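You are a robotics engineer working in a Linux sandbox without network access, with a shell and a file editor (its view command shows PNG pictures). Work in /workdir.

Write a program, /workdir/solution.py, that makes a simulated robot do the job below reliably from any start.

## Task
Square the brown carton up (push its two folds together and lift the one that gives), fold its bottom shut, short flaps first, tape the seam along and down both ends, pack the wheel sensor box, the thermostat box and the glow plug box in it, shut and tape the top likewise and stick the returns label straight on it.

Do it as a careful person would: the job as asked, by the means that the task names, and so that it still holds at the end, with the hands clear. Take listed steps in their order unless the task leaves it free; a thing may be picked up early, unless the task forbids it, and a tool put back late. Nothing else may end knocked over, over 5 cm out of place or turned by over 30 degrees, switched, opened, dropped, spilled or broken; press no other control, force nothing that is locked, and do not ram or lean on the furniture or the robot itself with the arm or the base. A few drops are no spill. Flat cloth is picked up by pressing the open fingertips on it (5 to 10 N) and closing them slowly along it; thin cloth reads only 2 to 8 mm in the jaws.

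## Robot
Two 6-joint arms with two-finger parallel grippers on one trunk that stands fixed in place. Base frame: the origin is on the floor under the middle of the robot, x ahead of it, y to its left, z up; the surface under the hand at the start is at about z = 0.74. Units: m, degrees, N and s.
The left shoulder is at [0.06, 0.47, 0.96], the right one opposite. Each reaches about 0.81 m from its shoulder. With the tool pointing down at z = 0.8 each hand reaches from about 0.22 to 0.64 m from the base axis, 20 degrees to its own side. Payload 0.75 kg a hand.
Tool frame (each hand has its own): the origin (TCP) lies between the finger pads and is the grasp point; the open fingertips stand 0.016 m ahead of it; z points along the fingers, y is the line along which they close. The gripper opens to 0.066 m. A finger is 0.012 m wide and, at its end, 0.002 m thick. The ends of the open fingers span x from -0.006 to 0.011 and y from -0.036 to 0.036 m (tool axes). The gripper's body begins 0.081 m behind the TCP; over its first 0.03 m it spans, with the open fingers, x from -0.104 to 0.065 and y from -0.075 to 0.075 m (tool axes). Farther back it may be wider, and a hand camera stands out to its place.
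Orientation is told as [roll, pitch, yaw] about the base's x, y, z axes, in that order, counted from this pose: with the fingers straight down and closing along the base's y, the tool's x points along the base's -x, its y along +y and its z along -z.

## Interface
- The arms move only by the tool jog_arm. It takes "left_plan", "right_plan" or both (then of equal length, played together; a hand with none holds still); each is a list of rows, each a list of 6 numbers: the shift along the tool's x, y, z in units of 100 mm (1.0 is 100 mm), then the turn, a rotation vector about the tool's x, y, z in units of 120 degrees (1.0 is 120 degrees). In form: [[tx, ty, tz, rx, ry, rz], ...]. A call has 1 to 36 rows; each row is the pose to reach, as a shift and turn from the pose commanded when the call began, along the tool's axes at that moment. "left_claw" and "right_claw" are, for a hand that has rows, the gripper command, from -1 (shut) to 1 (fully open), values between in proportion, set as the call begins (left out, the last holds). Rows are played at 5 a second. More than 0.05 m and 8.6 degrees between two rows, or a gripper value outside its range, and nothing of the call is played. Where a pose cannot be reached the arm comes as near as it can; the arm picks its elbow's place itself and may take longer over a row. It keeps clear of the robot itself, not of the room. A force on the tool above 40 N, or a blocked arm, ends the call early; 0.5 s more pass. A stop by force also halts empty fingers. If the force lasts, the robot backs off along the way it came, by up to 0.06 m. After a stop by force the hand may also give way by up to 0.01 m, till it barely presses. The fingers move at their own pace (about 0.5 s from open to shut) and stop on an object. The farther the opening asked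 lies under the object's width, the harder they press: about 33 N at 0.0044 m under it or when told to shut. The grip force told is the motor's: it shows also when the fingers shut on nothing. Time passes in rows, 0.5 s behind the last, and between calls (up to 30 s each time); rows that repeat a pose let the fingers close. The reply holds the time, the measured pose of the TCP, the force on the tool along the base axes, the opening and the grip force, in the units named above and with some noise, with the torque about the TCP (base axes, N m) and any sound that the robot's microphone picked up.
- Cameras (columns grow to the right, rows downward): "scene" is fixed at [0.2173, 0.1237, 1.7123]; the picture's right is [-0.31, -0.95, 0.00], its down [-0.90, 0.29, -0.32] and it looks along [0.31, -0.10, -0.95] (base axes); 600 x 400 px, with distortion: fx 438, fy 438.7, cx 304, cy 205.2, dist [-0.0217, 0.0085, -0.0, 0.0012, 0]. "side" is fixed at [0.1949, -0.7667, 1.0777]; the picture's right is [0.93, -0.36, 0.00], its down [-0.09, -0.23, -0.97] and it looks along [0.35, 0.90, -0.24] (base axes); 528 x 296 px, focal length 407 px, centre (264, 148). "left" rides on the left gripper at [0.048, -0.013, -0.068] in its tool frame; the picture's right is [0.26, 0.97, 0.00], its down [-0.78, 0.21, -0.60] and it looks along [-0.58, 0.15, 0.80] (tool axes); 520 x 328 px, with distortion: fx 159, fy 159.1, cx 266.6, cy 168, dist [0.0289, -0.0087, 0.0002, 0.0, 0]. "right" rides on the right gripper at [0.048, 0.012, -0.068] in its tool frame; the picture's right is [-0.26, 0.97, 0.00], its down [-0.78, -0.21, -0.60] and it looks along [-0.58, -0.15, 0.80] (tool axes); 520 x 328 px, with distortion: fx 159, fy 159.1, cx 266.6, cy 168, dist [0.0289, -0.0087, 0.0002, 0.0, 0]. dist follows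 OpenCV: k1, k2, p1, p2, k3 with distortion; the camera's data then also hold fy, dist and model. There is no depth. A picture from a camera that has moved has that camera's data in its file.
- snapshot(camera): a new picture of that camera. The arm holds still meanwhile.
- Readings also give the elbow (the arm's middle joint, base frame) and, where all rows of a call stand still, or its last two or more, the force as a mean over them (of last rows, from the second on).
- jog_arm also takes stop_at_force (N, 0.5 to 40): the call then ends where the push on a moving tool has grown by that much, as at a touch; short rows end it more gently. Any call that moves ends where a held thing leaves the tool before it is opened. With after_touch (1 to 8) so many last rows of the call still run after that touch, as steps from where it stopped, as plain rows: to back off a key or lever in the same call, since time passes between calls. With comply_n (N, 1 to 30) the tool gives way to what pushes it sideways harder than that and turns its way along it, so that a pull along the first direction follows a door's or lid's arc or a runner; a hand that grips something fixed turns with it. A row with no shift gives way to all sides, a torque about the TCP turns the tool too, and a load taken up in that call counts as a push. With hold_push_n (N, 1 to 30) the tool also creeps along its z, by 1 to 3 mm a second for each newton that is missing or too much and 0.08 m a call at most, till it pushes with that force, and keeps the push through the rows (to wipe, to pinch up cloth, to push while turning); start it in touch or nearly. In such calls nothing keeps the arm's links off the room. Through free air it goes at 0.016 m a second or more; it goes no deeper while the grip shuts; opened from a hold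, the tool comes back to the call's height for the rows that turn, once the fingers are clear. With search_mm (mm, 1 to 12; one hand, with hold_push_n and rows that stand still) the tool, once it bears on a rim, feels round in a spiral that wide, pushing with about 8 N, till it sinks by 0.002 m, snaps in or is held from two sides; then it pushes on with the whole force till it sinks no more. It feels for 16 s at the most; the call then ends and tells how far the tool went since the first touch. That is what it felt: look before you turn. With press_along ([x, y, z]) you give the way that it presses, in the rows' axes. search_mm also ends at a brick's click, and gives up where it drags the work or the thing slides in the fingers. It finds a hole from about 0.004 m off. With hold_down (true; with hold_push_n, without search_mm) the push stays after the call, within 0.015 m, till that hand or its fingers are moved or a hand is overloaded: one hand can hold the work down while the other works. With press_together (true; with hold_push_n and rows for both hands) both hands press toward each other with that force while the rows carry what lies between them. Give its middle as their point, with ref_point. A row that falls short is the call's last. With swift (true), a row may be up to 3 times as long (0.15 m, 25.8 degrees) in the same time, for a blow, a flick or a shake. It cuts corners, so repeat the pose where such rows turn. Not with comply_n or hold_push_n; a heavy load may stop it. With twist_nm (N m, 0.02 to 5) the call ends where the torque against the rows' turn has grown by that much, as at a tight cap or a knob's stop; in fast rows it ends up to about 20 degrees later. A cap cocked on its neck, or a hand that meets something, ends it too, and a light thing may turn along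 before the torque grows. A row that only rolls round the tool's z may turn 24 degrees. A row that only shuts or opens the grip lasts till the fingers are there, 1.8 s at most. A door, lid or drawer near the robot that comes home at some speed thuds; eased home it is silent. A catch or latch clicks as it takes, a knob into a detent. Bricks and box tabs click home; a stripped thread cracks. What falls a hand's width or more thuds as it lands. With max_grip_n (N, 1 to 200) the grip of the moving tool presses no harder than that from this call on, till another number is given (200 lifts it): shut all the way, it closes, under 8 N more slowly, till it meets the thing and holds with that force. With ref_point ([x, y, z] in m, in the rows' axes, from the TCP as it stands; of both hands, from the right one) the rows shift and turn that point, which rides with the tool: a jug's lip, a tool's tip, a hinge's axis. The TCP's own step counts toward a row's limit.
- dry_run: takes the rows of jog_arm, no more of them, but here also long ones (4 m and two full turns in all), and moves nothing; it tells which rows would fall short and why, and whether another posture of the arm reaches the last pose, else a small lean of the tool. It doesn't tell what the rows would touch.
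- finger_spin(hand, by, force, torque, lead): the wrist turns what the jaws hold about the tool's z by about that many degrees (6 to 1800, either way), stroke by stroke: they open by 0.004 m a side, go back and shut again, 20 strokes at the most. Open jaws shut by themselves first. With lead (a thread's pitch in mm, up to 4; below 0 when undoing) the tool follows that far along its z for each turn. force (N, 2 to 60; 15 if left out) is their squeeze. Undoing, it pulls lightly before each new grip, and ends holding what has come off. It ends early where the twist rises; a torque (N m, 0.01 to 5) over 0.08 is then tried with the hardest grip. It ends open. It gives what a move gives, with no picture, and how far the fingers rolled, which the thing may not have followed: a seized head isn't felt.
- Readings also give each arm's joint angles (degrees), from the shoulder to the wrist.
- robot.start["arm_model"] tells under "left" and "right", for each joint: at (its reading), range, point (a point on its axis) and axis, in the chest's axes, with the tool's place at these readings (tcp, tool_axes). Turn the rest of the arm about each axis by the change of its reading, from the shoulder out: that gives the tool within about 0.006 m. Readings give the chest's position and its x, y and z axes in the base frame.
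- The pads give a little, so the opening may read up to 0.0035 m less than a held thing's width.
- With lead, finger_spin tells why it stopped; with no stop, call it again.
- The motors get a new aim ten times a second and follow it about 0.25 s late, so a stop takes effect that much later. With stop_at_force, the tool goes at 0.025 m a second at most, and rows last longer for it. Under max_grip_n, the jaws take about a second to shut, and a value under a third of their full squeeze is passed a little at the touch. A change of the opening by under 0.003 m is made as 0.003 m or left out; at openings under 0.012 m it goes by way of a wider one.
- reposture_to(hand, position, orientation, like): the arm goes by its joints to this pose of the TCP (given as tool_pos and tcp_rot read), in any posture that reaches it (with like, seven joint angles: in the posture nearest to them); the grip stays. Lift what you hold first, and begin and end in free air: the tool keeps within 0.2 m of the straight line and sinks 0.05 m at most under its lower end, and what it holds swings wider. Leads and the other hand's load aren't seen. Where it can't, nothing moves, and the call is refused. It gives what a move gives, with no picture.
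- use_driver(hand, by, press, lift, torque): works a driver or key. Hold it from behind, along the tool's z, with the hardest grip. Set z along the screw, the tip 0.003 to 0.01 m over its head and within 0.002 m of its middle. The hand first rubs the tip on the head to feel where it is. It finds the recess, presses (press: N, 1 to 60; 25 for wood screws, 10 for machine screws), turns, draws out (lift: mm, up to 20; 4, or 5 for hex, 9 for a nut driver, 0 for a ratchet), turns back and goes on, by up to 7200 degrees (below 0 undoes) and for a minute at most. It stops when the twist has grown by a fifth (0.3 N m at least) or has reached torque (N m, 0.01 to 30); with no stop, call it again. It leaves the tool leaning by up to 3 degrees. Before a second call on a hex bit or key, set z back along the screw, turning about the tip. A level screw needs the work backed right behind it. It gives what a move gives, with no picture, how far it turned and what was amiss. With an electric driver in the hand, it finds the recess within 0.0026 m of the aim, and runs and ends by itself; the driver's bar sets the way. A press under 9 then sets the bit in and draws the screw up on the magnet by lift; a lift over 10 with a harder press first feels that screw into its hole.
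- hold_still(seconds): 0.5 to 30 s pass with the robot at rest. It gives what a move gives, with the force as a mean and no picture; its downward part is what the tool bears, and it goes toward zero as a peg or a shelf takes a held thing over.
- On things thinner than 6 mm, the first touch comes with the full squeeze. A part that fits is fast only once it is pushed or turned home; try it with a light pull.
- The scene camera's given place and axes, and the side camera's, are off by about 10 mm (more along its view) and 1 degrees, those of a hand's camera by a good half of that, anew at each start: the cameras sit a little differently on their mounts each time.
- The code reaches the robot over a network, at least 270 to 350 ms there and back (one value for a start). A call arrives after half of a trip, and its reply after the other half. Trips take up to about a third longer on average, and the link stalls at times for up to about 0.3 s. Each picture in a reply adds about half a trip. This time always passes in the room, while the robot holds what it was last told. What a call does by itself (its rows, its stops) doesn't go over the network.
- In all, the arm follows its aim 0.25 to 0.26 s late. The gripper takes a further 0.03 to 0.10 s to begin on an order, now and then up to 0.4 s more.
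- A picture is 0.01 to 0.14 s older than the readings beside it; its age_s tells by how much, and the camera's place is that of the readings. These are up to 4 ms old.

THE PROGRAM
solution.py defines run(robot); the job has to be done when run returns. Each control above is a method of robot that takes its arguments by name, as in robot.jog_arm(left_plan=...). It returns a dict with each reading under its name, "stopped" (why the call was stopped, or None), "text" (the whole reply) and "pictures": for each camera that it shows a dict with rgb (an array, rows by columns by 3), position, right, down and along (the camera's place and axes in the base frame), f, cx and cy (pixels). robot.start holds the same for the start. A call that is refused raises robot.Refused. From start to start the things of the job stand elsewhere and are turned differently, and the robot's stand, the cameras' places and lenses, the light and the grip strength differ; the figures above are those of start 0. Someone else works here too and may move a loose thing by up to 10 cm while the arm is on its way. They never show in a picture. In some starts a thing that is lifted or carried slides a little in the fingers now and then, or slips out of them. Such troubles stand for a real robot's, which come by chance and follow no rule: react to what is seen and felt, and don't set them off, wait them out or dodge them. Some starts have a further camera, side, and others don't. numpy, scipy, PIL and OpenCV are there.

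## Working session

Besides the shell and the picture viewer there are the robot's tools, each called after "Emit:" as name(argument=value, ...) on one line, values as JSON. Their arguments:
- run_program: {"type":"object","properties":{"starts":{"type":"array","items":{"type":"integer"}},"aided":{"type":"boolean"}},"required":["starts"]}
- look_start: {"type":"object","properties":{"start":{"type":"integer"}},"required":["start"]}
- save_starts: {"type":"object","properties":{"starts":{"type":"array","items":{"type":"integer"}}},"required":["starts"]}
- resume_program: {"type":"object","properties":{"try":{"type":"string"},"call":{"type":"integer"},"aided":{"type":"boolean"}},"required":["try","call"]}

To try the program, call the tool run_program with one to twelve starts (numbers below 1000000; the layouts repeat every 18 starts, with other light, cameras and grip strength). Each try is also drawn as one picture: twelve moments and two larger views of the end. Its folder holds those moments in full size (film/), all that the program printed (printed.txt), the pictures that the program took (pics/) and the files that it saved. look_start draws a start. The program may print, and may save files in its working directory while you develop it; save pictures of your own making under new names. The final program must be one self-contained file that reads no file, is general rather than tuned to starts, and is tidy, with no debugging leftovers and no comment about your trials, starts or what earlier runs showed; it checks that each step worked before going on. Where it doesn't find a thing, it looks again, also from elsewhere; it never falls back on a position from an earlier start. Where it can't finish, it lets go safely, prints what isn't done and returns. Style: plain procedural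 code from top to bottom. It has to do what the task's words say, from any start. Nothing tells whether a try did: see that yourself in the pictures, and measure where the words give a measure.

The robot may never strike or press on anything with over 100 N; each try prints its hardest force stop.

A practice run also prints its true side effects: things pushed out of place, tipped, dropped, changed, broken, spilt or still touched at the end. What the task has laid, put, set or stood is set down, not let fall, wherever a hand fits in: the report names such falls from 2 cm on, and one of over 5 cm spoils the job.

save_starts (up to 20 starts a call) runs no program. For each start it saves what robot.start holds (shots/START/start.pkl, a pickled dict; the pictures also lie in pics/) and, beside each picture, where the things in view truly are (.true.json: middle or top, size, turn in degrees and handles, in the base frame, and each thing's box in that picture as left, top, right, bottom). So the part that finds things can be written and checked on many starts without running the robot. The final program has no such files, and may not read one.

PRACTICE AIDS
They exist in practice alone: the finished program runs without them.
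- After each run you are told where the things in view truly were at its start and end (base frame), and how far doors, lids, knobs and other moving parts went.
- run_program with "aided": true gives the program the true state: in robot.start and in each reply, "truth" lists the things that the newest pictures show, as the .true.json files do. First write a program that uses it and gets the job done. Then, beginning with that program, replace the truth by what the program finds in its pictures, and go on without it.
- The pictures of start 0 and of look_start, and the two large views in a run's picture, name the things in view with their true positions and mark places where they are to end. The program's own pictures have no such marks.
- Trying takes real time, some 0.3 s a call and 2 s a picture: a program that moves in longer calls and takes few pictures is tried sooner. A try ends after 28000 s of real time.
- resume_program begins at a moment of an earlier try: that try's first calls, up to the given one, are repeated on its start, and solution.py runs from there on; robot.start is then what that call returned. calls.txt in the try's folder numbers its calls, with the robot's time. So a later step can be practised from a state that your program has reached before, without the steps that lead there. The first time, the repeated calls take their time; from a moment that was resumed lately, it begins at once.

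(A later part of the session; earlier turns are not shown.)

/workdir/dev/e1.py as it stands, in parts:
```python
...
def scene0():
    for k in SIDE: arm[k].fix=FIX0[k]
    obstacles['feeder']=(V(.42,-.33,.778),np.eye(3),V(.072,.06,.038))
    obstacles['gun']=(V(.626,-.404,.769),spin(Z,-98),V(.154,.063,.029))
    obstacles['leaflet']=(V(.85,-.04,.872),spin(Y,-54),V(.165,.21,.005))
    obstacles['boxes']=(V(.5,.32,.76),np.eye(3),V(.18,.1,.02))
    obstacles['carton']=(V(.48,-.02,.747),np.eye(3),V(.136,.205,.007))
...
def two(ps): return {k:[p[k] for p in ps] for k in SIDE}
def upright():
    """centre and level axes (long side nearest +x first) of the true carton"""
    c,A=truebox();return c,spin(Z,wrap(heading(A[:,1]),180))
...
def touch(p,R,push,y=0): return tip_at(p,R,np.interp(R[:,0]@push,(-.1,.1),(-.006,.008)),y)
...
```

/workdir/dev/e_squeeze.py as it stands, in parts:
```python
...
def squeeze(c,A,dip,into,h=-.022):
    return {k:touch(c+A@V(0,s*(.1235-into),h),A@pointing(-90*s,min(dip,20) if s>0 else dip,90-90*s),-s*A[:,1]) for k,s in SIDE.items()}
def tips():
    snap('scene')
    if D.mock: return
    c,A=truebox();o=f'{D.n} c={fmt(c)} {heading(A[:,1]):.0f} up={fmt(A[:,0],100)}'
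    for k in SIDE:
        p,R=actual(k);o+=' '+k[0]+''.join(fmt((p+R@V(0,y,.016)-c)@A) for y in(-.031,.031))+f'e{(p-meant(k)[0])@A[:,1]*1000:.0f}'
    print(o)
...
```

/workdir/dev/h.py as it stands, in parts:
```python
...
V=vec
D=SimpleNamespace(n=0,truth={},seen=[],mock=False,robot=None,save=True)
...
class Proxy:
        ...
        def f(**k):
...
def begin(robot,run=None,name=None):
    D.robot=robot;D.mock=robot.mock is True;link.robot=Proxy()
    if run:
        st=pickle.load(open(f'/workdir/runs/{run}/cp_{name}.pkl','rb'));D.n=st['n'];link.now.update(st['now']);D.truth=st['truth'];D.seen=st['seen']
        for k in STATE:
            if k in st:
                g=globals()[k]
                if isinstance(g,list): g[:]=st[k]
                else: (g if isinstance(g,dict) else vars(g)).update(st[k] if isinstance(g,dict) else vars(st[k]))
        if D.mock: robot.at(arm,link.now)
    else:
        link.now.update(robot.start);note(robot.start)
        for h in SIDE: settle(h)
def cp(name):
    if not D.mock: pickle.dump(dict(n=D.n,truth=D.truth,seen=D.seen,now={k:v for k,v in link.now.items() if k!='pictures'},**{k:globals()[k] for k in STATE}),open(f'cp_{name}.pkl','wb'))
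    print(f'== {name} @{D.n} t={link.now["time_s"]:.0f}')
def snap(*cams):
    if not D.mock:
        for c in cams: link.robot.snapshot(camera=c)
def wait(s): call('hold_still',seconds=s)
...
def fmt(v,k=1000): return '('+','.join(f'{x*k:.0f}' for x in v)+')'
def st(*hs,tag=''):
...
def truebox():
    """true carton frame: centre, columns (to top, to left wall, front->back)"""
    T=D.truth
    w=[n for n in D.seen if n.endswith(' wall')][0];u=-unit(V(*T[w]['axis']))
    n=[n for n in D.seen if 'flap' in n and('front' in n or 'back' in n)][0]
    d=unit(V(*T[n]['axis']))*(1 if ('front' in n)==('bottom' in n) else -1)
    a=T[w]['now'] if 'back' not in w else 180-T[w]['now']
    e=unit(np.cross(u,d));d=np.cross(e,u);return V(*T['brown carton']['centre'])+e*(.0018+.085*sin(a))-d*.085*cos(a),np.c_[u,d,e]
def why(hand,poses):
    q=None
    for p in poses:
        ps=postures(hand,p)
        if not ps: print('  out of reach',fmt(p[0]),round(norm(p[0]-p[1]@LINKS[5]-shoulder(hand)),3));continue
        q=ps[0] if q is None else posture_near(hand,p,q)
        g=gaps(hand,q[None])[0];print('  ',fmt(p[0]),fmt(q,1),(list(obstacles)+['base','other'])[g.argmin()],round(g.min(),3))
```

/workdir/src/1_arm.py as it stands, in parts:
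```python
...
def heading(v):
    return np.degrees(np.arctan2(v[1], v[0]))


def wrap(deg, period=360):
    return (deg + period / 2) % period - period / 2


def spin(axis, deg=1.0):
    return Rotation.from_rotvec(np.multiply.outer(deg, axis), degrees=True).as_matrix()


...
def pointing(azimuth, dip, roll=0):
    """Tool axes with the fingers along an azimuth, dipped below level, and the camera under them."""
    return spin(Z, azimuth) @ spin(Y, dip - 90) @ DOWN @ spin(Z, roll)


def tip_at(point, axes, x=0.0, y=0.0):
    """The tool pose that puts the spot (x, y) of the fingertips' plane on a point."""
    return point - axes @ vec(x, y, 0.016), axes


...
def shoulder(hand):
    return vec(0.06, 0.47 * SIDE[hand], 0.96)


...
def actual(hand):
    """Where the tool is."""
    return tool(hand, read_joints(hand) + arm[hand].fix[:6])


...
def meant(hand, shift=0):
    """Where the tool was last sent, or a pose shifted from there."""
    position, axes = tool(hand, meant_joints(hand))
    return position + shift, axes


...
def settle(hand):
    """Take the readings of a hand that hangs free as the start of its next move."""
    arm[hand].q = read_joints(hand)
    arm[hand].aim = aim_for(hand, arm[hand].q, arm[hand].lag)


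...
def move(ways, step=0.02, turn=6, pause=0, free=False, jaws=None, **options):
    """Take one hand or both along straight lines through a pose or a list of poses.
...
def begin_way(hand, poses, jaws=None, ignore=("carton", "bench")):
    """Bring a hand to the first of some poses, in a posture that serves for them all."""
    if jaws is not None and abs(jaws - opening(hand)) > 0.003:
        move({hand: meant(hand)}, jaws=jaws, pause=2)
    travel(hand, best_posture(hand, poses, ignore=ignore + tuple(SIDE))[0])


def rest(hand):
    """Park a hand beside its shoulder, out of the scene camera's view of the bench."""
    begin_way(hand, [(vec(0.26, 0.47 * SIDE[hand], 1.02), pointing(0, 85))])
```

```bash
cd /workdir && cp solution.py dev/e_squeeze2.py && cat > solution.py <<'E'
import sys; sys.path.insert(0,'/workdir/dev')
from e1 import *
def run(robot):
    begin(robot);scene0();rest('left');k='right'
    for name,P in(('left wall',V(.47,.035,.751)),('back wall',V(.48,-.06,.754)),('left flap',V(.39,.05,.751)),('back flap',V(.4,-.06,.754))):
        az=heading(P-shoulder(k));t=spin(Z,az)[:,1]
        for dip,roll,jaws,opt in((65,0,0.03,{}),):
            R=pointing(az,dip,roll);w=lambda d,z:touch(P+t*d+Z*z,R,-Z)
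            begin_way(k,[w(0,.03),w(0,0)],jaws)
            z=-.014
            move({k:w(0,z)},step=.005);o=f'{name} {dip} {jaws} {opt}'
            for d in(.03,-.015):
                move({k:w(d,z)},step=.005,**opt);e=actual(k)[0]-meant(k)[0];F=V(*link.now[k+'_contact_force']);snap('scene')
                o+=f' | e={e@t*1000:.1f},{e[2]*1000:.1f} F={F@t:.1f},{F[2]:.1f} C={fmt(D.truth["brown carton left top flap"]["centre"])}'
            print(o);move({k:w(0,.03)},free=True)
E
python dev/mock.py 2>&1 | tail -5 | cut -c1-150
```

```text
    ~~~~~~~~~~~~~~~~~~~~~~~~~~~~~~~~~~~~~~~~~~~~~~~~~~~~~~~~~~~~~~~~~~~~~~~~~~~~~~~~~^^^^^^^^
  File "/workdir/solution.py", line 14, in run
    o+=f' | e={e@t*1000:.1f},{e[2]*1000:.1f} F={F@t:.1f},{F[2]:.1f} C={fmt(D.truth["brown carton left top flap"]["centre"])}'
                                                                           ~~~~~~~^^^^^^^^^^^^^^^^^^^^^^^^^^^^^^
KeyError: 'brown carton left top flap'
```

```bash
cd /workdir && python - <<'E'
s=open('dev/h.py').read()
s=s.replace("        for h in SIDE: settle(h)\n","        for h in SIDE: settle(h)\n        if D.mock: D.truth=pickle.load(open('/workdir/runs/025_start0/cp_square.pkl','rb'))['truth']\n")
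open('dev/h.py','w').write(s)
E
python dev/mock.py 2>&1 | tail -5 | cut -c1-150
```

```text
left wall 65 0.03 {} | e=0.0,0.0 F=0.0,0.0 C=(579,268,808) | e=0.0,0.1 F=0.0,0.0 C=(579,268,808)
back wall 65 0.03 {} | e=0.0,-0.2 F=0.0,0.0 C=(579,268,808) | e=0.0,-1.7 F=0.0,0.0 C=(579,268,808)
left flap 65 0.03 {} | e=0.0,-0.0 F=0.0,0.0 C=(579,268,808) | e=0.1,0.1 F=0.0,0.0 C=(579,268,808)
back flap 65 0.03 {} | e=0.0,-0.2 F=0.0,0.0 C=(579,268,808) | e=0.0,-1.4 F=0.0,0.0 C=(579,268,808)
```

Emit:
run_program(starts=[0], aided=true)

```text
start 0: the program ran to its end; ended at 55 s after 30 calls; force stops 0; side effects: none; picture: runs/045_start0/film.png
truly, at the start (base frame, m): brown carton middle [0.48, 0.065, 0.742], turned -90.0 degrees; wheel sensor box middle [0.374, 0.247, 0.758], turned -176.0 degrees; brown carton inside top [0.435, 0.065, 0.828], turned -90.0 degrees; thermostat box middle [0.511, 0.342, 0.76], turned -53.0 degrees; glow plug box middle [0.623, 0.282, 0.754], turned 59.0 degrees; returns label middle [0.405, -0.33, 0.815], turned -90.0 degrees; brown carton back bottom flap middle [0.386, -0.105, 0.752], turned to 0.0 degrees (shut 90.0, open 0.0); brown carton right bottom flap middle [0.39, -0.14, 0.745], turned to -0.0 degrees (shut 90.0, open 0.0); brown carton front bottom flap middle [0.386, 0.065, 0.742], turned to 0.0 degrees (shut 90.0, open 0.0); brown carton back wall middle [0.48, -0.105, 0.752], turned to 178.0 degrees (shut 90.0, open 0.0); brown carton left bottom flap middle [0.39, 0.1, 0.749], turned to 0.0 degrees (shut 90.0, open 0.0); brown carton left wall middle [0.48, 0.1, 0.749], turned to 2.0 degrees (shut 90.0, open 0.0); brown carton back top flap middle [0.574, -0.105, 0.752], turned to 0.0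 degrees (shut 90.0, open 0.0); brown carton right top flap middle [0.57, -0.14, 0.745], turned to -0.0 degrees (shut 90.0, open 0.0); brown carton front top flap middle [0.574, 0.065, 0.742], turned to 0.0 degrees (shut 90.0, open 0.0); brown carton left top flap middle [0.57, 0.1, 0.749], turned to 0.0 degrees (shut 90.0, open 0.0)
truly, at the end (base frame, m): brown carton middle [0.524, 0.062, 0.742], turned -89.0 degrees; wheel sensor box middle [0.374, 0.247, 0.758], turned -176.0 degrees; brown carton inside top [0.479, 0.061, 0.828], turned -89.0 degrees; thermostat box middle [0.511, 0.342, 0.76], turned -53.0 degrees; glow plug box middle [0.623, 0.282, 0.754], turned 59.0 degrees; returns label middle [0.405, -0.33, 0.815], turned -90.0 degrees; brown carton back bottom flap middle [0.433, -0.109, 0.751], turned to 0.4 degrees (shut 90.0, open 0.0); brown carton right bottom flap middle [0.437, -0.144, 0.745], turned to -0.1 degrees (shut 90.0, open 0.0); brown carton front bottom flap middle [0.43, 0.061, 0.742], turned to 0.0 degrees (shut 90.0, open 0.0); brown carton back wall middle [0.527, -0.108, 0.752], turned to 178.0 degrees (shut 90.0, open 0.0); brown carton left bottom flap middle [0.433, 0.096, 0.748], turned to 0.3 degrees (shut 90.0, open 0.0); brown carton left wall middle [0.523, 0.097, 0.749], turned to 2.0 degrees (shut 90.0, open 0.0); brown carton back top flap middle [0.62, -0.106, 0.752], turned to 0.0 degrees (shut 90.0, open 0.0); brown carton right top flap middle [0.617, -0.141, 0.745], turned to -0.0 degrees (shut 90.0, open 0.0); brown carton front top flap middle [0.618, 0.064, 0.742], turned to 0.0 degrees (shut 90.0, open 0.0); label feeder middle [0.431, -0.33, 0.777], turned -90.0 degrees
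truly, parts that move: brown carton back bottom flap turns from 90 (shut) to 0 (open) degrees: 0 at the start, 0 to 0.5 on the way, 0.4 at the end; brown carton right bottom flap turns from 90 (shut) to 0 (open) degrees: -0 at the start, -0.1 to -0 on the way, -0.1 at the end; brown carton front bottom flap turns from 90 (shut) to 0 (open) degrees: 0 at the start, 0 to 0 on the way, 0 at the end; brown carton back wall turns from 90 (shut) to 0 (open) degrees: 178 at the start, 178 to 178 on the way, 178 at the end; brown carton left bottom flap turns from 90 (shut) to 0 (open) degrees: 0 at the start, 0 to 0.4 on the way, 0.3 at the end; brown carton left wall turns from 90 (shut) to 0 (open) degrees: 2 at the start, 2 to 2 on the way, 2 at the end; brown carton back top flap turns from 90 (shut) to 0 (open) degrees: 0 at the start, 0 to 0 on the way, 0 at the end; brown carton right top flap turns from 90 (shut) to 0 (open) degrees: -0 at the start, -0 to -0 on the way, -0 at the end
left wall 65 0.03 {} | e=-13.8,14.8 F=-4.6,9.0 C=(562,117,749) | e=9.7,14.9 F=3.1,5.8 C=(577,105,749)
back wall 65 0.03 {} | e=-8.5,12.6 F=-4.3,8.0 C=(575,121,749) | e=1.7,12.7 F=1.6,1.5 C=(597,96,749)
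left flap 65 0.03 {} | e=-7.9,14.3 F=-3.2,8.4 C=(581,113,749) | e=-0.4,14.7 F=0.8,1.8 C=(608,99,749)
back flap 65 0.03 {} | e=-7.6,12.3 F=-4.8,10.6 C=(593,118,749) | e=3.6,12.4 F=3.1,3.3 C=(617,99,750)
```

```bash
cd /workdir && python - <<'E'
s=open('dev/e_squeeze2.py').read()
i=s.index("def run")
s=s[:i]+'''def run(robot):
    begin(robot,'044_start0','straight')
    def now():
        c,T=upright();return c,spin(Z,wrap(heading(T[:,1]),180))
    for dip,I,opt in((0,.007,{}),(0,.002,dict(hold_push_n=10,press_together=True))):
        print(dip,I,opt);c,A=now()
        move(two([squeeze(c,A,dip,-.015,.016)]),free=True)
        move(two([squeeze(c,A,dip,I,.016)]),step=.005);tips();st(*SIDE)
        if opt: move(two([squeeze(c,A,dip,I,.016)]),pause=10,**opt);tips();st(*SIDE)
        move(two([squeeze(c+Z*.02,A,dip,I,.016)]),step=.005,**opt);tips();wait(3);tips()
        move(two([squeeze(c,A,dip,I,.016),squeeze(c,A,dip,-.025,.016)]),step=.01,free=True);snap('scene')
    c,A=now();obstacles['carton']=(c-Z*.04,A,V(.09,.125,.095))
    h=lambda z:touch(c+A@V(-.02,0,.053+z),pointing(-60,75),-Z)
    begin_way('left',[h(.03),h(0)]);move({'left':h(-.018)},step=.005);st('left')
    for name,n,t,d,az in(('short',A[:,1],A[:,0],.1235,70),('long',A[:,0],A[:,1],.089,40)):
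        w=lambda s,i:touch(c-n*(d-i)+t*s+Z*.02,pointing(az,20),n)
        begin_way('right',[w(0,-.03),w(0,0)],0);move({'right':w(0,.004)},step=.005)
        for s in(.02,-.02,.02):
            move({'right':w(s,.004)},step=.005);e=actual('right')[0]-meant('right')[0];snap('scene');print(name,s,fmt([e@t,e@n]),fmt(now()[0]))
        move({'right':w(0,-.03)},free=True)
'''
open('solution.py','w').write(s)
E
python dev/mock.py 2>&1 | tail -12| cut -c1-150
```

```text
0 0.007 {}
0 0.002 {'hold_push_n': 10, 'press_together': True}
short 0.02 (-0,-0) (351,46,875)
short -0.02 (0,0) (351,46,875)
short 0.02 (-0,-0) (351,46,875)
long 0.02 (0,-0) (351,46,875)
long -0.02 (0,0) (351,46,875)
long 0.02 (0,-0) (351,46,875)
```

Emit:
resume_program(try="044_start0", call=139, aided=true)

```text
start 0: the program ran to its end; ended at 510 s after 42 calls; force stops 0; side effects: returns carton back bottom is still touched; returns carton front bottom is still touched; picture: runs/046_start0/film.png
truly, at the start (base frame, m): brown carton middle [0.48, 0.065, 0.742], turned -90.0 degrees; wheel sensor box middle [0.374, 0.247, 0.758], turned -176.0 degrees; brown carton inside top [0.435, 0.065, 0.828], turned -90.0 degrees; thermostat box middle [0.511, 0.342, 0.76], turned -53.0 degrees; glow plug box middle [0.623, 0.282, 0.754], turned 59.0 degrees; returns label middle [0.405, -0.33, 0.815], turned -90.0 degrees; brown carton back bottom flap middle [0.386, -0.105, 0.752], turned to 0.0 degrees (shut 90.0, open 0.0); brown carton right bottom flap middle [0.39, -0.14, 0.745], turned to -0.0 degrees (shut 90.0, open 0.0); brown carton front bottom flap middle [0.386, 0.065, 0.742], turned to 0.0 degrees (shut 90.0, open 0.0); brown carton back wall middle [0.48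, -0.105, 0.752], turned to 178.0 degrees (shut 90.0, open 0.0); brown carton left bottom flap middle [0.39, 0.1, 0.749], turned to 0.0 degrees (shut 90.0, open 0.0); brown carton left wall middle [0.48, 0.1, 0.749], turned to 2.0 degrees (shut 90.0, open 0.0); brown carton back top flap middle [0.574, -0.105, 0.752], turned to 0.0 degrees (shut 90.0, open 0.0); brown carton right top flap middle [0.57, -0.14, 0.745], turned to -0.0 degrees (shut 90.0, open 0.0); brown carton front top flap middle [0.574, 0.065, 0.742], turned to 0.0 degrees (shut 90.0, open 0.0); brown carton left top flap middle [0.57, 0.1, 0.749], turned to 0.0 degrees (shut 90.0, open 0.0)
truly, at the end (base frame, m): brown carton middle [0.279, 0.042, 0.872], turned -89.0 degrees; wheel sensor box middle [0.373, 0.264, 0.758], turned -176.0 degrees; brown carton inside top [0.365, 0.042, 0.919], turned -89.0 degrees; thermostat box middle [0.511, 0.342, 0.76], turned -53.0 degrees; glow plug box middle [0.623, 0.288, 0.754], turned 59.0 degrees; returns label middle [0.405, -0.33, 0.815], turned -90.0 degrees; brown carton front bottom flap middle [0.321, 0.042, 0.924], turned to 90.2 degrees (shut 90.0, open 0.0); brown carton back bottom flap middle [0.409, 0.041, 0.926], turned to 90.5 degrees (shut 90.0, open 0.0); brown carton right bottom flap middle [0.366, -0.037, 0.918], turned to 94.7 degrees (shut 90.0, open 0.0); brown carton left bottom flap middle [0.364, 0.12, 0.918], turned to 93.3 degrees (shut 90.0, open 0.0); brown carton front top flap middle [0.283, 0.042, 0.778], turned to 1.3 degrees (shut 90.0, open 0.0); brown carton back wall middle [0.453, 0.041, 0.876], turned to 90.7 degrees (shut 90.0, open 0.0); brown carton right wall middle [0.368, -0.08, 0.874], turned to 89.3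 degrees (shut 90.0, open 0.0); brown carton left wall middle [0.365, 0.163, 0.874], turned to 89.3 degrees (shut 90.0, open 0.0); brown carton back top flap middle [0.454, 0.041, 0.783], turned to 2.6 degrees (shut 90.0, open 0.0); brown carton right top flap middle [0.37, -0.08, 0.784], turned to 1.0 degrees (shut 90.0, open 0.0)
truly, parts that move: brown carton back bottom flap turns from 90 (shut) to 0 (open) degrees: 0 at the start, 0 to 90.5 on the way, 90.5 at the end; brown carton right bottom flap turns from 90 (shut) to 0 (open) degrees: -0 at the start, -0 to 94.7 on the way, 94.7 at the end; brown carton front bottom flap turns from 90 (shut) to 0 (open) degrees: 0 at the start, 0 to 90.4 on the way, 90.2 at the end; brown carton back wall turns from 90 (shut) to 0 (open) degrees: 178 at the start, 90.7 to 178 on the way, 90.7 at the end; brown carton left bottom flap turns from 90 (shut) to 0 (open) degrees: 0 at the start, 0 to 93.5 on the way, 93.3 at the end; brown carton left wall turns from 90 (shut) to 0 (open) degrees: 2 at the start, 2 to 89.3 on the way, 89.3 at the end; brown carton back top flap turns from 90 (shut) to 0 (open) degrees: 0 at the start, 0 to 2.7 on the way, 2.6 at the end; brown carton right top flap turns from 90 (shut) to 0 (open) degrees: -0 at the start, -0.2 to 1.3 on the way, 1 at the end
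0 0.007 {}
142 c=(356,46,875) 91 up=(3,-0,-100) l(-16,124,-32)(-13,124,30)e8 r(-15,-124,-31)(-12,-126,31)e-9
[142] l:e=(2,8,-2) F=(-6,25,7) o=59.2 r:e=(6,-9,-2) F=(-6,-25,8) o=60.0 C=(269,45,872) y-89 t88 w=89 b:93/93/90/90 t:1/0/?/3
144 c=(357,46,891) 91 up=(3,1,-100) l(-17,125,-32)(-15,125,30)e8 r(-16,-124,-30)(-13,-126,31)e-9
146 c=(357,46,891) 91 up=(3,1,-100) l(-17,125,-32)(-15,125,30)e8 r(-15,-124,-30)(-13,-126,32)e-9
0 0.002 {'hold_push_n': 10, 'press_together': True}
151 c=(363,44,875) 91 up=(3,-0,-100) l(-17,125,-28)(-15,125,34)e2 r(-15,-124,-30)(-13,-125,32)e-4
[151] l:e=(3,2,-1) F=(-6,12,4) o=59.2 r:e=(3,-4,-0) F=(-4,-12,4) o=59.7 C=(276,43,872) y-89 t89 w=89 b:93/93/90/90 t:1/-0/?/1
153 c=(363,44,875) 91 up=(3,-0,-100) l(-17,125,-28)(-15,124,34)e2 r(-15,-124,-30)(-13,-125,32)e-4
[153] l:e=(3,2,-1) F=(-5,10,5) o=59.2 r:e=(4,-4,-0) F=(-4,-11,5) o=59.7 C=(276,43,872) y-89 t89 w=89 b:93/93/90/90 t:1/-0/?/1
155 c=(365,44,892) 91 up=(2,1,-100) l(-18,125,-29)(-16,125,33)e2 r(-16,-124,-31)(-14,-125,31)e-5
157 c=(365,44,892) 91 up=(2,1,-100) l(-18,125,-29)(-17,125,33)e2 r(-17,-124,-31)(-15,-126,31)e-5
[161] l:e=(-0,-2,15) F=(-0,1,23) o=58.9 C=(279,41,872) y-89 t89 w=89 b:93/93/90/90 t:?/1/1/2
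short 0.02 (6,-7) (366,41,875)
short -0.02 (7,-6) (366,42,875)
short 0.02 (5,-6) (366,42,875)
long 0.02 (-2,-3) (366,42,875)
long -0.02 (-1,-3) (366,42,874)
long 0.02 (-1,-3) (367,42,875)
```

```bash
cd /workdir && cat > solution.py <<'E'
import sys; sys.path.insert(0,'/workdir/dev')
from e1 import *
def run(robot):
    begin(robot);scene0();k='right'
    h=lambda z:touch(V(.48,.13,.749+z),pointing(-39,90),-Z)
    begin_way('left',[h(.03),h(0)]);move({'left':h(-.014)},step=.005)
    P=V(.42,-.13,.753);az=heading(P-shoulder(k));t=spin(Z,az)[:,1]
    for roll,jaws in((0,.04),(180,.04),(90,0),(0,0)):
        o=f'roll {roll} jaws {jaws}:'
        for dip in(90,85,80,70,60,48):
            R=pointing(az+(20 if roll==180 else 0),dip,roll);w=lambda d,z:touch(P+t*d+Z*z,R,-Z)
            try: begin_way(k,[w(0,.03),w(0,0)],jaws)
            except Trouble: o+=' -';continue
            z=-.009-.015*cos(dip)
            move({k:w(0,z)},step=.005);E=[]
            for d in(.02,-.02):
                move({k:w(d,z)},step=.008);F=V(*link.now[k+'_contact_force']);E.append([(actual(k)[0]-meant(k)[0])@t*1000,F@t,F[2]])
            E=np.array(E);o+=f' |{dip} e{(E[1,0]-E[0,0])/2:.0f} f{(E[1,1]-E[0,1])/2:.1f} n{E[:,2].mean():.0f}'
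            move({k:w(0,.03)},free=True)
        print(o)
    snap('scene');st()
E
python dev/mock.py 2>&1 | tail -5 | cut -c1-150
```

```text
MOCK [17] feeder right -0.003
MOCK [17] feeder right -0.003
MOCK [19] feeder right -0.001
roll 90 jaws 0: |90 e0 f0.0 n0 |85 e0 f0.0 n0 |80 e0 f0.0 n0 |70 e-0 f0.0 n0 - |48 e0 f0.0 n0
roll 0 jaws 0: |90 e0 f0.0 n0 |85 e0 f0.0 n0 |80 e0 f0.0 n0 |70 e-0 f0.0 n0 - -
```

Emit:
run_program(starts=[0], aided=true)

```text
start 0: the program ran to its end; ended at 223 s after 102 calls; force stops 0; side effects: returns carton left is still touched; picture: runs/047_start0/film.png
truly, at the start (base frame, m): brown carton middle [0.48, 0.065, 0.742], turned -90.0 degrees; wheel sensor box middle [0.374, 0.247, 0.758], turned -176.0 degrees; brown carton inside top [0.435, 0.065, 0.828], turned -90.0 degrees; thermostat box middle [0.511, 0.342, 0.76], turned -53.0 degrees; glow plug box middle [0.623, 0.282, 0.754], turned 59.0 degrees; returns label middle [0.405, -0.33, 0.815], turned -90.0 degrees; brown carton back bottom flap middle [0.386, -0.105, 0.752], turned to 0.0 degrees (shut 90.0, open 0.0); brown carton right bottom flap middle [0.39, -0.14, 0.745], turned to -0.0 degrees (shut 90.0, open 0.0); brown carton front bottom flap middle [0.386, 0.065, 0.742], turned to 0.0 degrees (shut 90.0, open 0.0); brown carton back wall middle [0.48, -0.105, 0.752], turned to 178.0 degrees (shut 90.0, open 0.0); brown carton left bottom flap middle [0.39, 0.1, 0.749], turned to 0.0 degrees (shut 90.0, open 0.0); brown carton left wall middle [0.48, 0.1, 0.749], turned to 2.0 degrees (shut 90.0, open 0.0); brown carton back top flap middle [0.574, -0.105, 0.752], turned to 0.0 degrees (shut 90.0, open 0.0); brown carton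 right top flap middle [0.57, -0.14, 0.745], turned to -0.0 degrees (shut 90.0, open 0.0); brown carton front top flap middle [0.574, 0.065, 0.742], turned to 0.0 degrees (shut 90.0, open 0.0); brown carton left top flap middle [0.57, 0.1, 0.749], turned to 0.0 degrees (shut 90.0, open 0.0)
truly, at the end (base frame, m): brown carton middle [0.501, 0.074, 0.742], turned -67.0 degrees; wheel sensor box middle [0.374, 0.247, 0.758], turned -176.0 degrees; brown carton inside top [0.46, 0.056, 0.828], turned -67.0 degrees; thermostat box middle [0.511, 0.342, 0.76], turned -53.0 degrees; glow plug box middle [0.623, 0.282, 0.754], turned 59.0 degrees; returns label middle [0.403, -0.334, 0.815], turned -88.0 degrees; brown carton left wall middle [0.487, 0.106, 0.749], turned to 2.0 degrees (shut 90.0, open 0.0); brown carton back bottom flap middle [0.481, -0.119, 0.751], turned to 0.4 degrees (shut 90.0, open 0.0); brown carton left top flap middle [0.57, 0.141, 0.749], turned to 0.0 degrees (shut 90.0, open 0.0); brown carton right bottom flap middle [0.498, -0.15, 0.745], turned to -0.1 degrees (shut 90.0, open 0.0); brown carton left bottom flap middle [0.405, 0.071, 0.749], turned to 0.0 degrees (shut 90.0, open 0.0); brown carton front top flap middle [0.588, 0.11, 0.742], turned to 0.0 degrees (shut 90.0, open 0.0); brown carton front bottom flap middle [0.415, 0.037, 0.742], turned to 0.0 degrees (shut 90.0, open 0.0); brown carton back wall middle [0.567, -0.083, 0.752], turned to 178.0 degrees (shut 90.0, open 0.0); label feeder middle [0.429, -0.333, 0.777], turned -88.0 degrees; brown carton back top flap middle [0.654, -0.046, 0.752], turned to 0.0 degrees (shut 90.0, open 0.0)
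truly, parts that move: brown carton back bottom flap turns from 90 (shut) to 0 (open) degrees: 0 at the start, -1.2 to 0.6 on the way, 0.4 at the end; brown carton right bottom flap turns from 90 (shut) to 0 (open) degrees: -0 at the start, -0.1 to -0 on the way, -0.1 at the end; brown carton front bottom flap turns from 90 (shut) to 0 (open) degrees: 0 at the start, 0 to 0.1 on the way, 0 at the end; brown carton back wall turns from 90 (shut) to 0 (open) degrees: 178 at the start, 178 to 178 on the way, 178 at the end; brown carton left bottom flap turns from 90 (shut) to 0 (open) degrees: 0 at the start, 0 to 0 on the way, 0 at the end; brown carton left wall turns from 90 (shut) to 0 (open) degrees: 2 at the start, 2 to 2 on the way, 2 at the end; brown carton back top flap turns from 90 (shut) to 0 (open) degrees: 0 at the start, 0 to 0 on the way, 0 at the end; brown carton right top flap turns from 90 (shut) to 0 (open) degrees: -0 at the start, -0 to -0 on the way, -0 at the end
roll 0 jaws 0.04: |90 e18 f10.1 n19 |85 e16 f8.8 n17 |80 e16 f9.9 n18 |70 e14 f8.6 n15 - -
roll 180 jaws 0.04: |90 e13 f7.1 n11 |85 e14 f7.7 n11 |80 e17 f10.3 n19 |70 e12 f7.0 n10 |60 e16 f12.1 n8 |48 e17 f13.7 n12
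roll 90 jaws 0: |90 e14 f8.0 n12 |85 e15 f8.3 n16 |80 e16 f9.4 n16 |70 e14 f8.8 n15 - |48 e16 f10.7 n11
roll 0 jaws 0: |90 e3 f2.6 n2 |85 e3 f2.1 n2 |80 e3 f1.9 n3 |70 e2 f2.0 n3 - -
[102] C=(501,74,742) y-67 t0 w=2 b:0/-0/0/0 t:0/?/0/0
```

```bash
cd /workdir && python - <<'E'
s=open('dev/e_squeeze2.py').read()
i=s.index("def run")
s=s[:i].replace("min(dip,20) if s>0 else dip","dip[s<0]").replace("for y in(-.031,.031)","for y in(0,)").replace(" up={fmt(A[:,0],100)}","")+'''def run(robot):
    begin(robot,'044_start0','straight')
    def now():
        c,T=upright();return c,spin(Z,wrap(heading(T[:,1]),180))
    for dip,I,h in(((0,0),.002,.0),((0,10),.004,0),((0,20),.006,0),((0,35),.009,0),((8,0),.004,0),((15,15),.008,0),((25,25),.012,0),((-15,0),.006,0)):
        print(dip,I);c,A=now()
        move(two([squeeze(c,A,dip,-.015,h)]),free=True)
        move(two([squeeze(c,A,dip,I,h)]),step=.005);tips()
        move(two([squeeze(c+Z*.02,A,dip,I,h)]),step=.005);tips()
        move(two([squeeze(c,A,dip,I,h),squeeze(c,A,dip,-.015,h)]),step=.01,free=True);snap('scene')
'''
open('solution.py','w').write(s)
E
python dev/mock.py 2>&1 | tail -12| cut -c1-150
```

```text
(0, 10) 0.004
(0, 20) 0.006
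MOCK [18] feeder right -0.001
(0, 35) 0.009
(8, 0) 0.004
(15, 15) 0.008
MOCK [18] feeder right -0.001
MOCK [21] feeder right -0.001
(25, 25) 0.012
(-15, 0) 0.006
MOCK [18] joint limit left [  15.   45.  127.  -71. -105.    3.]
MOCK [21] joint limit left [  14.   43.  128.  -71. -105.    3.]
```

```bash
cd /workdir && sed -i 's/((-15,0),.006,0)/((-9,0),.005,0)/' solution.py && python dev/mock.py 2>&1 | tail -2| cut -c1-150
```

```text
(-9, 0) 0.005
MOCK [18] feeder right -0.0
```

Emit:
resume_program(try="044_start0", call=139, aided=true)

```text
start 0: the program ran to its end; ended at 499 s after 56 calls; force stops 0; side effects: none; picture: runs/048_start0/film.png
truly, at the start (base frame, m): brown carton middle [0.48, 0.065, 0.742], turned -90.0 degrees; wheel sensor box middle [0.374, 0.247, 0.758], turned -176.0 degrees; brown carton inside top [0.435, 0.065, 0.828], turned -90.0 degrees; thermostat box middle [0.511, 0.342, 0.76], turned -53.0 degrees; glow plug box middle [0.623, 0.282, 0.754], turned 59.0 degrees; returns label middle [0.405, -0.33, 0.815], turned -90.0 degrees; brown carton back bottom flap middle [0.386, -0.105, 0.752], turned to 0.0 degrees (shut 90.0, open 0.0); brown carton right bottom flap middle [0.39, -0.14, 0.745], turned to -0.0 degrees (shut 90.0, open 0.0); brown carton front bottom flap middle [0.386, 0.065, 0.742], turned to 0.0 degrees (shut 90.0, open 0.0); brown carton back wall middle [0.48, -0.105, 0.752], turned to 178.0 degrees (shut 90.0, open 0.0); brown carton left bottom flap middle [0.39, 0.1, 0.749], turned to 0.0 degrees (shut 90.0, open 0.0); brown carton left wall middle [0.48, 0.1, 0.749], turned to 2.0 degrees (shut 90.0, open 0.0); brown carton back top flap middle [0.574, -0.105, 0.752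], turned to 0.0 degrees (shut 90.0, open 0.0); brown carton right top flap middle [0.57, -0.14, 0.745], turned to -0.0 degrees (shut 90.0, open 0.0); brown carton front top flap middle [0.574, 0.065, 0.742], turned to 0.0 degrees (shut 90.0, open 0.0); brown carton left top flap middle [0.57, 0.1, 0.749], turned to 0.0 degrees (shut 90.0, open 0.0)
truly, at the end (base frame, m): brown carton middle [0.283, 0.038, 0.872], turned -84.0 degrees; wheel sensor box middle [0.373, 0.264, 0.758], turned -176.0 degrees; brown carton inside top [0.368, 0.047, 0.919], turned -84.0 degrees; thermostat box middle [0.511, 0.342, 0.76], turned -53.0 degrees; glow plug box middle [0.623, 0.288, 0.754], turned 59.0 degrees; returns label middle [0.405, -0.33, 0.815], turned -90.0 degrees; brown carton right wall middle [0.382, -0.076, 0.875], turned to 89.3 degrees (shut 90.0, open 0.0); brown carton left wall middle [0.357, 0.167, 0.874], turned to 89.3 degrees (shut 90.0, open 0.0); brown carton left bottom flap middle [0.36, 0.124, 0.919], turned to 92.9 degrees (shut 90.0, open 0.0); brown carton right bottom flap middle [0.377, -0.033, 0.919], turned to 92.8 degrees (shut 90.0, open 0.0); brown carton right top flap middle [0.384, -0.075, 0.785], turned to 0.3 degrees (shut 90.0, open 0.0); brown carton left top flap middle [0.359, 0.167, 0.784], turned to 0.4 degrees (shut 90.0, open 0.0); brown carton front bottom flap middle [0.324, 0.042, 0.924], turned to 90.3 degrees (shut 90.0, open 0.0); brown carton back bottom flap middle [0.411, 0.049, 0.926], turned to 90.3 degrees (shut 90.0, open 0.0); brown carton back wall middle [0.456, 0.054, 0.877], turned to 90.7 degrees (shut 90.0, open 0.0); brown carton front top flap middle [0.285, 0.038, 0.778], turned to -0.6 degrees (shut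 90.0, open 0.0)
truly, parts that move: brown carton back bottom flap turns from 90 (shut) to 0 (open) degrees: 0 at the start, 0 to 90.4 on the way, 90.3 at the end; brown carton right bottom flap turns from 90 (shut) to 0 (open) degrees: -0 at the start, -0 to 93.2 on the way, 92.8 at the end; brown carton front bottom flap turns from 90 (shut) to 0 (open) degrees: 0 at the start, 0 to 90.4 on the way, 90.3 at the end; brown carton back wall turns from 90 (shut) to 0 (open) degrees: 178 at the start, 90.7 to 178 on the way, 90.7 at the end; brown carton left bottom flap turns from 90 (shut) to 0 (open) degrees: 0 at the start, 0 to 93.4 on the way, 92.9 at the end; brown carton left wall turns from 90 (shut) to 0 (open) degrees: 2 at the start, 2 to 89.3 on the way, 89.3 at the end; brown carton back top flap turns from 90 (shut) to 0 (open) degrees: 0 at the start, 0 to 1.8 on the way, 1.5 at the end; brown carton right top flap turns from 90 (shut) to 0 (open) degrees: -0 at the start, -0 to 0.4 on the way, 0.3 at the end
(0, 0) 0.002
142 c=(353,46,875) 91 l(1,124,-3)e3 r(2,-125,-0)e-4
144 c=(353,46,893) 91 l(1,125,-2)e3 r(2,-125,-0)e-4
(0, 10) 0.004
149 c=(358,46,875) 92 l(2,125,-2)e5 r(9,-126,-1)e-6
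151 c=(359,46,892) 92 l(-0,124,-1)e4 r(8,-126,-0)e-6
(0, 20) 0.006
156 c=(363,46,875) 92 l(1,124,-1)e7 r(11,-128,-3)e-8
158 c=(365,45,890) 92 l(0,125,-1)e7 r(2,-128,-5)e-8
(0, 35) 0.009
163 c=(366,43,874) 93 l(1,125,-1)e8 r(11,-128,-2)e-11
165 c=(367,44,888) 93 l(2,124,-1)e8 r(3,-130,-3)e-12
(8, 0) 0.004
170 c=(366,45,875) 94 l(8,125,-1)e5 r(1,-125,-0)e-5
172 c=(367,45,892) 94 l(9,124,-0)e4 r(-0,-126,-2)e-5
(15, 15) 0.008
177 c=(372,46,874) 95 l(7,125,0)e8 r(7,-127,0)e-9
179 c=(372,46,890) 95 l(8,124,1)e8 r(7,-128,0)e-9
(25, 25) 0.012
184 c=(369,47,874) 96 l(11,125,4)e11 r(12,-128,2)e-12
186 c=(369,46,875) 95 l(-8,125,3)e11 r(-5,-127,5)e-12
(-9, 0) 0.005
191 c=(373,47,874) 96 l(-7,125,2)e6 r(1,-126,-1)e-7
193 c=(376,45,893) 95 l(-7,127,2)e5 r(1,-125,1)e-8
```

```bash
cd /workdir && cat > solution.py <<'E'
import sys; sys.path.insert(0,'/workdir/dev')
from e1 import *
def squeeze(c,A,into):
    return {k:tip_at(c+A@V(-.04,s*(.1235-into),.005),A@pointing(-90*s,0,RL*s),.001) for k,s in SIDE.items()}
RL=90
def pin(c,A,deep=.012,dip=20):
    return {k:(c+A@V(-.1315+deep,s*.121,0),A@pointing(0,dip)) for k,s in SIDE.items()}
def run(robot):
    begin(robot,'039_start0','gundown')
    c,T=upright();A=T@spin(Z,90);h0=heading(A[:,0])
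    obstacles['carton']=(c-Z*.04,T,V(.125,.09,.095))
    to=V(.48,0.01,0);I=.005
    def at(t,up=.015):
        s=min(1,t/50);return (c+(to-c)*s)*V(1,1,0)+Z*(.74+.0885*sin(t)+.136*cos(t)+up),spin(Z,h0*(1-s))@spin(Y,t)
    W=[squeeze(c,A,-.02),squeeze(c,A,I)]+[squeeze(*at(t),I) for t in range(0,91,10)]+[squeeze(*at(90,0),I),squeeze(*at(90,0),-.02)]
    print([W[-1][k][1][2,0] for k in SIDE])
    for k in SIDE: begin_way(k,two(W)[k],.045)
    move(two(W[:2]),step=.005);st(*SIDE)
    move(two(W[2:-2]),step=.012);snap('side');st(*SIDE)
    move(two(W[-2:]),step=.006,free=True);snap('scene');st(*SIDE)
    cp('lying')
    c,A=(at(90,0)[0],np.eye(3)) if D.mock else truebox();A=spin(Z,wrap(heading(A[:,0]),180));print(c,heading(A[:,0]))
    obstacles['carton']=(c-X*.04,A,V(.097,.125,.09))
    def at(t,up=.012): return V(np.interp(t,(15,90),(c[0],.42)),np.interp(t,(0,60),(c[1],0)),.74+.0885*cos(t)+.0525*sin(t)+up),spin(Y,t)
    W=[pin(c,A,-.03),pin(c,A)]+[pin(*at(t)) for t in range(0,91,15)]
    for k in SIDE: begin_way(k,two(W)[k],.04)
    move(two(W[:2]),step=.01)
    move(two(W[1:2]),jaws=0,pause=6,max_grip_n=15);st(*SIDE)
    move(two(W[2:6]),step=.015);snap('side');st(*SIDE)
    move(two(W[6:]),step=.015);snap('side');st(*SIDE)
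    move(two([pin(*at(90,-.001))]),step=.005)
    move(two([pin(*at(90,-.001))]),jaws=.03,pause=3)
    move(two([pin(*at(90,0),-.04,-20)]),step=.01,free=True);snap('scene');st()
    cp('flipped')
E
python dev/mock.py 2>&1 | tail -12| cut -c1-150
```

```text
  File "/workdir/dev/mock.py", line 49, in <module>
    runpy.run_path(sys.argv[1] if len(sys.argv)>1 else '/workdir/solution.py')['run'](Mock())
    ~~~~~~~~~~~~~~~~~~~~~~~~~~~~~~~~~~~~~~~~~~~~~~~~~~~~~~~~~~~~~~~~~~~~~~~~~~~~~~~~~^^^^^^^^
  File "/workdir/solution.py", line 17, in run
    for k in SIDE: begin_way(k,two(W)[k],.045)
                   ~~~~~~~~~^^^^^^^^^^^^^^^^^^
  File "/workdir/src/1_arm.py", line 342, in begin_way
    travel(hand, best_posture(hand, poses, ignore=ignore + tuple(SIDE))[0])
    ~~~~~~^^^^^^^^^^^^^^^^^^^^^^^^^^^^^^^^^^^^^^^^^^^^^^^^^^^^^^^^^^^^^^^^^
  File "/workdir/src/1_arm.py", line 330, in travel
    raise Trouble(f"a pose is out of the {hand} hand's reach")
h.Trouble: a pose is out of the right hand's reach
```

```bash
cd /workdir && python - <<'E'
s=open('dev/h.py').read()
s+='''
_best=best_posture
def best_posture(hand,poses,*a,**k):
    r=_best(hand,poses,*a,**k)
    if r[0] is None and sys._getframe(1).f_code.co_name=='begin_way': print('NO POSTURE',hand);why(hand,poses[::max(1,len(poses)//6)]+poses[-1:])
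    return r
'''
open('dev/h.py','w').write(s)
s=open('dev/mock.py').read()
s=s.replace("runpy.run_path(","try: runpy.run_path(")+"except Trouble as e: print('TROUBLE',e,[(f.name,f.lineno) for f in traceback.extract_tb(e.__traceback__)][1:])\n"
open('dev/mock.py','w').write(s)
E
python dev/mock.py 2>&1 | tail -22| cut -c1-150
```

```text
[np.float64(-1.0), np.float64(-1.0)]
NO POSTURE right
   (501,-216,881) (10,70,46,77,116,152) carton 0.019
   (485,-197,896) (12,64,53,77,113,150) carton -0.006
   (471,-174,932) (13,48,79,84,98,162) carton -0.027
   (461,-142,946) (17,39,96,97,83,175) carton -0.03
   (464,-124,938) (20,38,101,105,77,190) carton -0.036
   (478,-124,907) (19,43,97,105,78,208) carton -0.052
   (485,-124,870) (19,50,93,105,79,216) carton -0.067
   (485,-150,870) (16,49,95,103,81,215) carton -0.055
TROUBLE a pose is out of the right hand's reach [('run', 17), ('begin_way', 342), ('travel', 330)]
```

```bash
cd /workdir && sed -i 's/^RL=90/RL=0/; s/V(.48,0.01,0)/V(.48,0.03,0)/' solution.py; python dev/mock.py 2>&1 | tail -22| cut -c1-150
```

```text
[np.float64(-2.2204460492503126e-16), np.float64(-2.2204460492503126e-16)]
NO POSTURE right
   (502,-216,882) (10,70,45,77,116,-118) carton 0.019
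   (486,-196,897) (12,65,53,77,113,-120) carton -0.006
   (472,-165,932) (14,49,78,84,97,-107) carton -0.016
   (462,-126,946) (19,39,94,98,82,-94) carton -0.033
   (465,-104,937) (22,39,99,107,75,-79) carton -0.041
   (479,-104,906) (22,45,94,107,76,-61) carton -0.061
   (486,-104,868) (21,51,91,107,77,-53) carton -0.072
   (486,-130,868) (18,50,93,105,79,-54) carton -0.055
TROUBLE a pose is out of the right hand's reach [('run', 17), ('begin_way', 342), ('travel', 330)]
```

```bash
cd /workdir && python - <<'E'
s=open('solution.py').read()
s=s.replace("tip_at(c+A@V(-.04,s*(.1235-into),.005),A@pointing(-90*s,0,RL*s),.001)","touch(c+A@V(-.042,s*(.1235-into),.012),A@pointing(-90*s,max(0,100*A[2,2]-90)*(s<0),RL*s),-s*A[:,1])").replace("squeeze(c,A,-.02)","squeeze(c,A,-.015)")
open('solution.py','w').write(s)
E
python dev/mock.py 2>&1 | tail -22| cut -c1-150
```

```text
[np.float64(-2.2204460492503126e-16), np.float64(-2.2204460492503126e-16)]
== lying @136 t=24
[0.48   0.03   0.8285] 0.0
MOCK [26] trunk left -0.001
MOCK [26] trunk right -0.001
MOCK [27] trunk left -0.001
MOCK [27] trunk right -0.001
== flipped @148 t=61
```

```bash
cd /workdir && sed -i 's/deep=.012,dip=20/deep=.012,dip=24/' solution.py; python dev/mock.py 2>&1 | tail -3| cut -c1-150
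```

```text
== lying @136 t=24
[0.48   0.03   0.8285] 0.0
== flipped @147 t=58
```

Emit:
resume_program(try="039_start0", call=130, aided=true)

```text
start 0: the program ran to its end; ended at 471 s after 23 calls; force stops 0; side effects: none; picture: runs/049_start0/film.png
truly, at the start (base frame, m): brown carton middle [0.48, 0.065, 0.742], turned -90.0 degrees; wheel sensor box middle [0.374, 0.247, 0.758], turned -176.0 degrees; brown carton inside top [0.435, 0.065, 0.828], turned -90.0 degrees; thermostat box middle [0.511, 0.342, 0.76], turned -53.0 degrees; glow plug box middle [0.623, 0.282, 0.754], turned 59.0 degrees; returns label middle [0.405, -0.33, 0.815], turned -90.0 degrees; brown carton back bottom flap middle [0.386, -0.105, 0.752], turned to 0.0 degrees (shut 90.0, open 0.0); brown carton right bottom flap middle [0.39, -0.14, 0.745], turned to -0.0 degrees (shut 90.0, open 0.0); brown carton front bottom flap middle [0.386, 0.065, 0.742], turned to 0.0 degrees (shut 90.0, open 0.0); brown carton back wall middle [0.48, -0.105, 0.752], turned to 178.0 degrees (shut 90.0, open 0.0); brown carton left bottom flap middle [0.39, 0.1, 0.749], turned to 0.0 degrees (shut 90.0, open 0.0); brown carton left wall middle [0.48, 0.1, 0.749], turned to 2.0 degrees (shut 90.0, open 0.0); brown carton back top flap middle [0.574, -0.105, 0.752], turned to 0.0 degrees (shut 90.0, open 0.0); brown carton right top flap middle [0.57, -0.14, 0.745], turned to -0.0 degrees (shut 90.0, open 0.0); brown carton front top flap middle [0.574, 0.065, 0.742], turned to 0.0 degrees (shut 90.0, open 0.0); brown carton left top flap middle [0.57, 0.1, 0.749], turned to 0.0 degrees (shut 90.0, open 0.0)
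truly, at the end (base frame, m): brown carton middle [0.51, 0.003, 0.792], turned -90.0 degrees; wheel sensor box middle [0.373, 0.264, 0.758], turned -176.0 degrees; brown carton inside top [0.423, 0.003, 0.748], turned -90.0 degrees; thermostat box middle [0.511, 0.342, 0.76], turned -53.0 degrees; glow plug box middle [0.623, 0.288, 0.754], turned 59.0 degrees; returns label middle [0.405, -0.33, 0.815], turned -90.0 degrees; brown carton right top flap middle [0.423, -0.119, 0.882], turned to 1.4 degrees (shut 90.0, open 0.0); brown carton left top flap middle [0.423, 0.123, 0.882], turned to 0.8 degrees (shut 90.0, open 0.0); brown carton back top flap middle [0.337, 0.001, 0.886], turned to 1.1 degrees (shut 90.0, open 0.0); brown carton front top flap middle [0.509, 0.003, 0.886], turned to 1.3 degrees (shut 90.0, open 0.0); brown carton right wall middle [0.423, -0.12, 0.792], turned to 89.3 degrees (shut 90.0, open 0.0); brown carton left wall middle [0.423, 0.124, 0.792], turned to 89.3 degrees (shut 90.0, open 0.0); brown carton right bottom flap middle [0.423, -0.077, 0.747], turned to 92.0 degrees (shut 90.0, open 0.0); brown carton left bottom flap middle [0.423, 0.081, 0.747], turned to 91.4 degrees (shut 90.0, open 0.0); brown carton back wall middle [0.336, 0.001, 0.792], turned to 90.7 degrees (shut 90.0, open 0.0); brown carton back bottom flap middle [0.379, 0.001, 0.742], turned to 90.4 degrees (shut 90.0, open 0.0)
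truly, parts that move: brown carton back bottom flap turns from 90 (shut) to 0 (open) degrees: 0 at the start, 0 to 90.4 on the way, 90.4 at the end; brown carton right bottom flap turns from 90 (shut) to 0 (open) degrees: -0 at the start, -0 to 93.5 on the way, 92 at the end; brown carton front bottom flap turns from 90 (shut) to 0 (open) degrees: 0 at the start, 0 to 90.4 on the way, 90.3 at the end; brown carton back wall turns from 90 (shut) to 0 (open) degrees: 178 at the start, 90.7 to 178 on the way, 90.7 at the end; brown carton left bottom flap turns from 90 (shut) to 0 (open) degrees: 0 at the start, 0 to 93.5 on the way, 91.4 at the end; brown carton left wall turns from 90 (shut) to 0 (open) degrees: 2 at the start, 2 to 89.3 on the way, 89.3 at the end; brown carton back top flap turns from 90 (shut) to 0 (open) degrees: 0 at the start, 0 to 1.1 on the way, 1.1 at the end; brown carton right top flap turns from 90 (shut) to 0 (open) degrees: -0 at the start, -0 to 1.8 on the way, 1.4 at the end
[np.float64(-2.2204460492503126e-16), np.float64(-2.2204460492503126e-16)]
[134] l:e=(-2,1,-1) F=(-8,12,6) o=46.1 r:e=(5,-7,-0) F=(18,-6,-5) o=44.7 C=(367,-121,876) y-51 t90 w=89 b:94/94/90/90 t:1/0/1/?
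[136] l:e=(3,9,-2) F=(-7,7,2) o=46.1 r:e=(6,-7,-0) F=(-7,-9,4) o=44.7 C=(490,31,936) y-87 t175 w=89 b:92/93/90/90 t:1/0/1/?
[138] l:e=(0,0,0) F=(7,-2,-6) o=46.1 r:e=(0,0,0) F=(9,4,-6) o=44.7 C=(486,31,915) y-87 t180 w=89 b:?/?/90/? t:1/0/1/1
== lying @138 t=424
[0.4861 0.03   0.8282] 3.433630362450515
[145] l:e=(1,-1,-1) F=(-1,4,3) o=2.9 r:e=(-1,0,-3) F=(-3,-4,3) o=2.9 C=(486,31,915) y-87 t180 w=89 b:?/?/90/? t:-0/1/1/1
[147] l:e=(1,-0,-1) F=(-4,6,-2) o=2.9 r:e=(-3,-0,-3) F=(-4,-6,-2) o=2.9 C=(521,9,913) y-90 t135 w=89 b:?/?/90/? t:-0/0/1/1
[149] l:e=(1,2,-1) F=(-10,9,-2) o=2.9 r:e=(-2,-0,-1) F=(-11,-9,-2) o=2.9 C=(508,3,805) y-90 t90 w=89 b:?/?/90/? t:0/2/1/1
[153] C=(510,3,792) y-90 t90 w=89 b:91/92/?/90 t:1/1/1/1
== flipped @153 t=470
```

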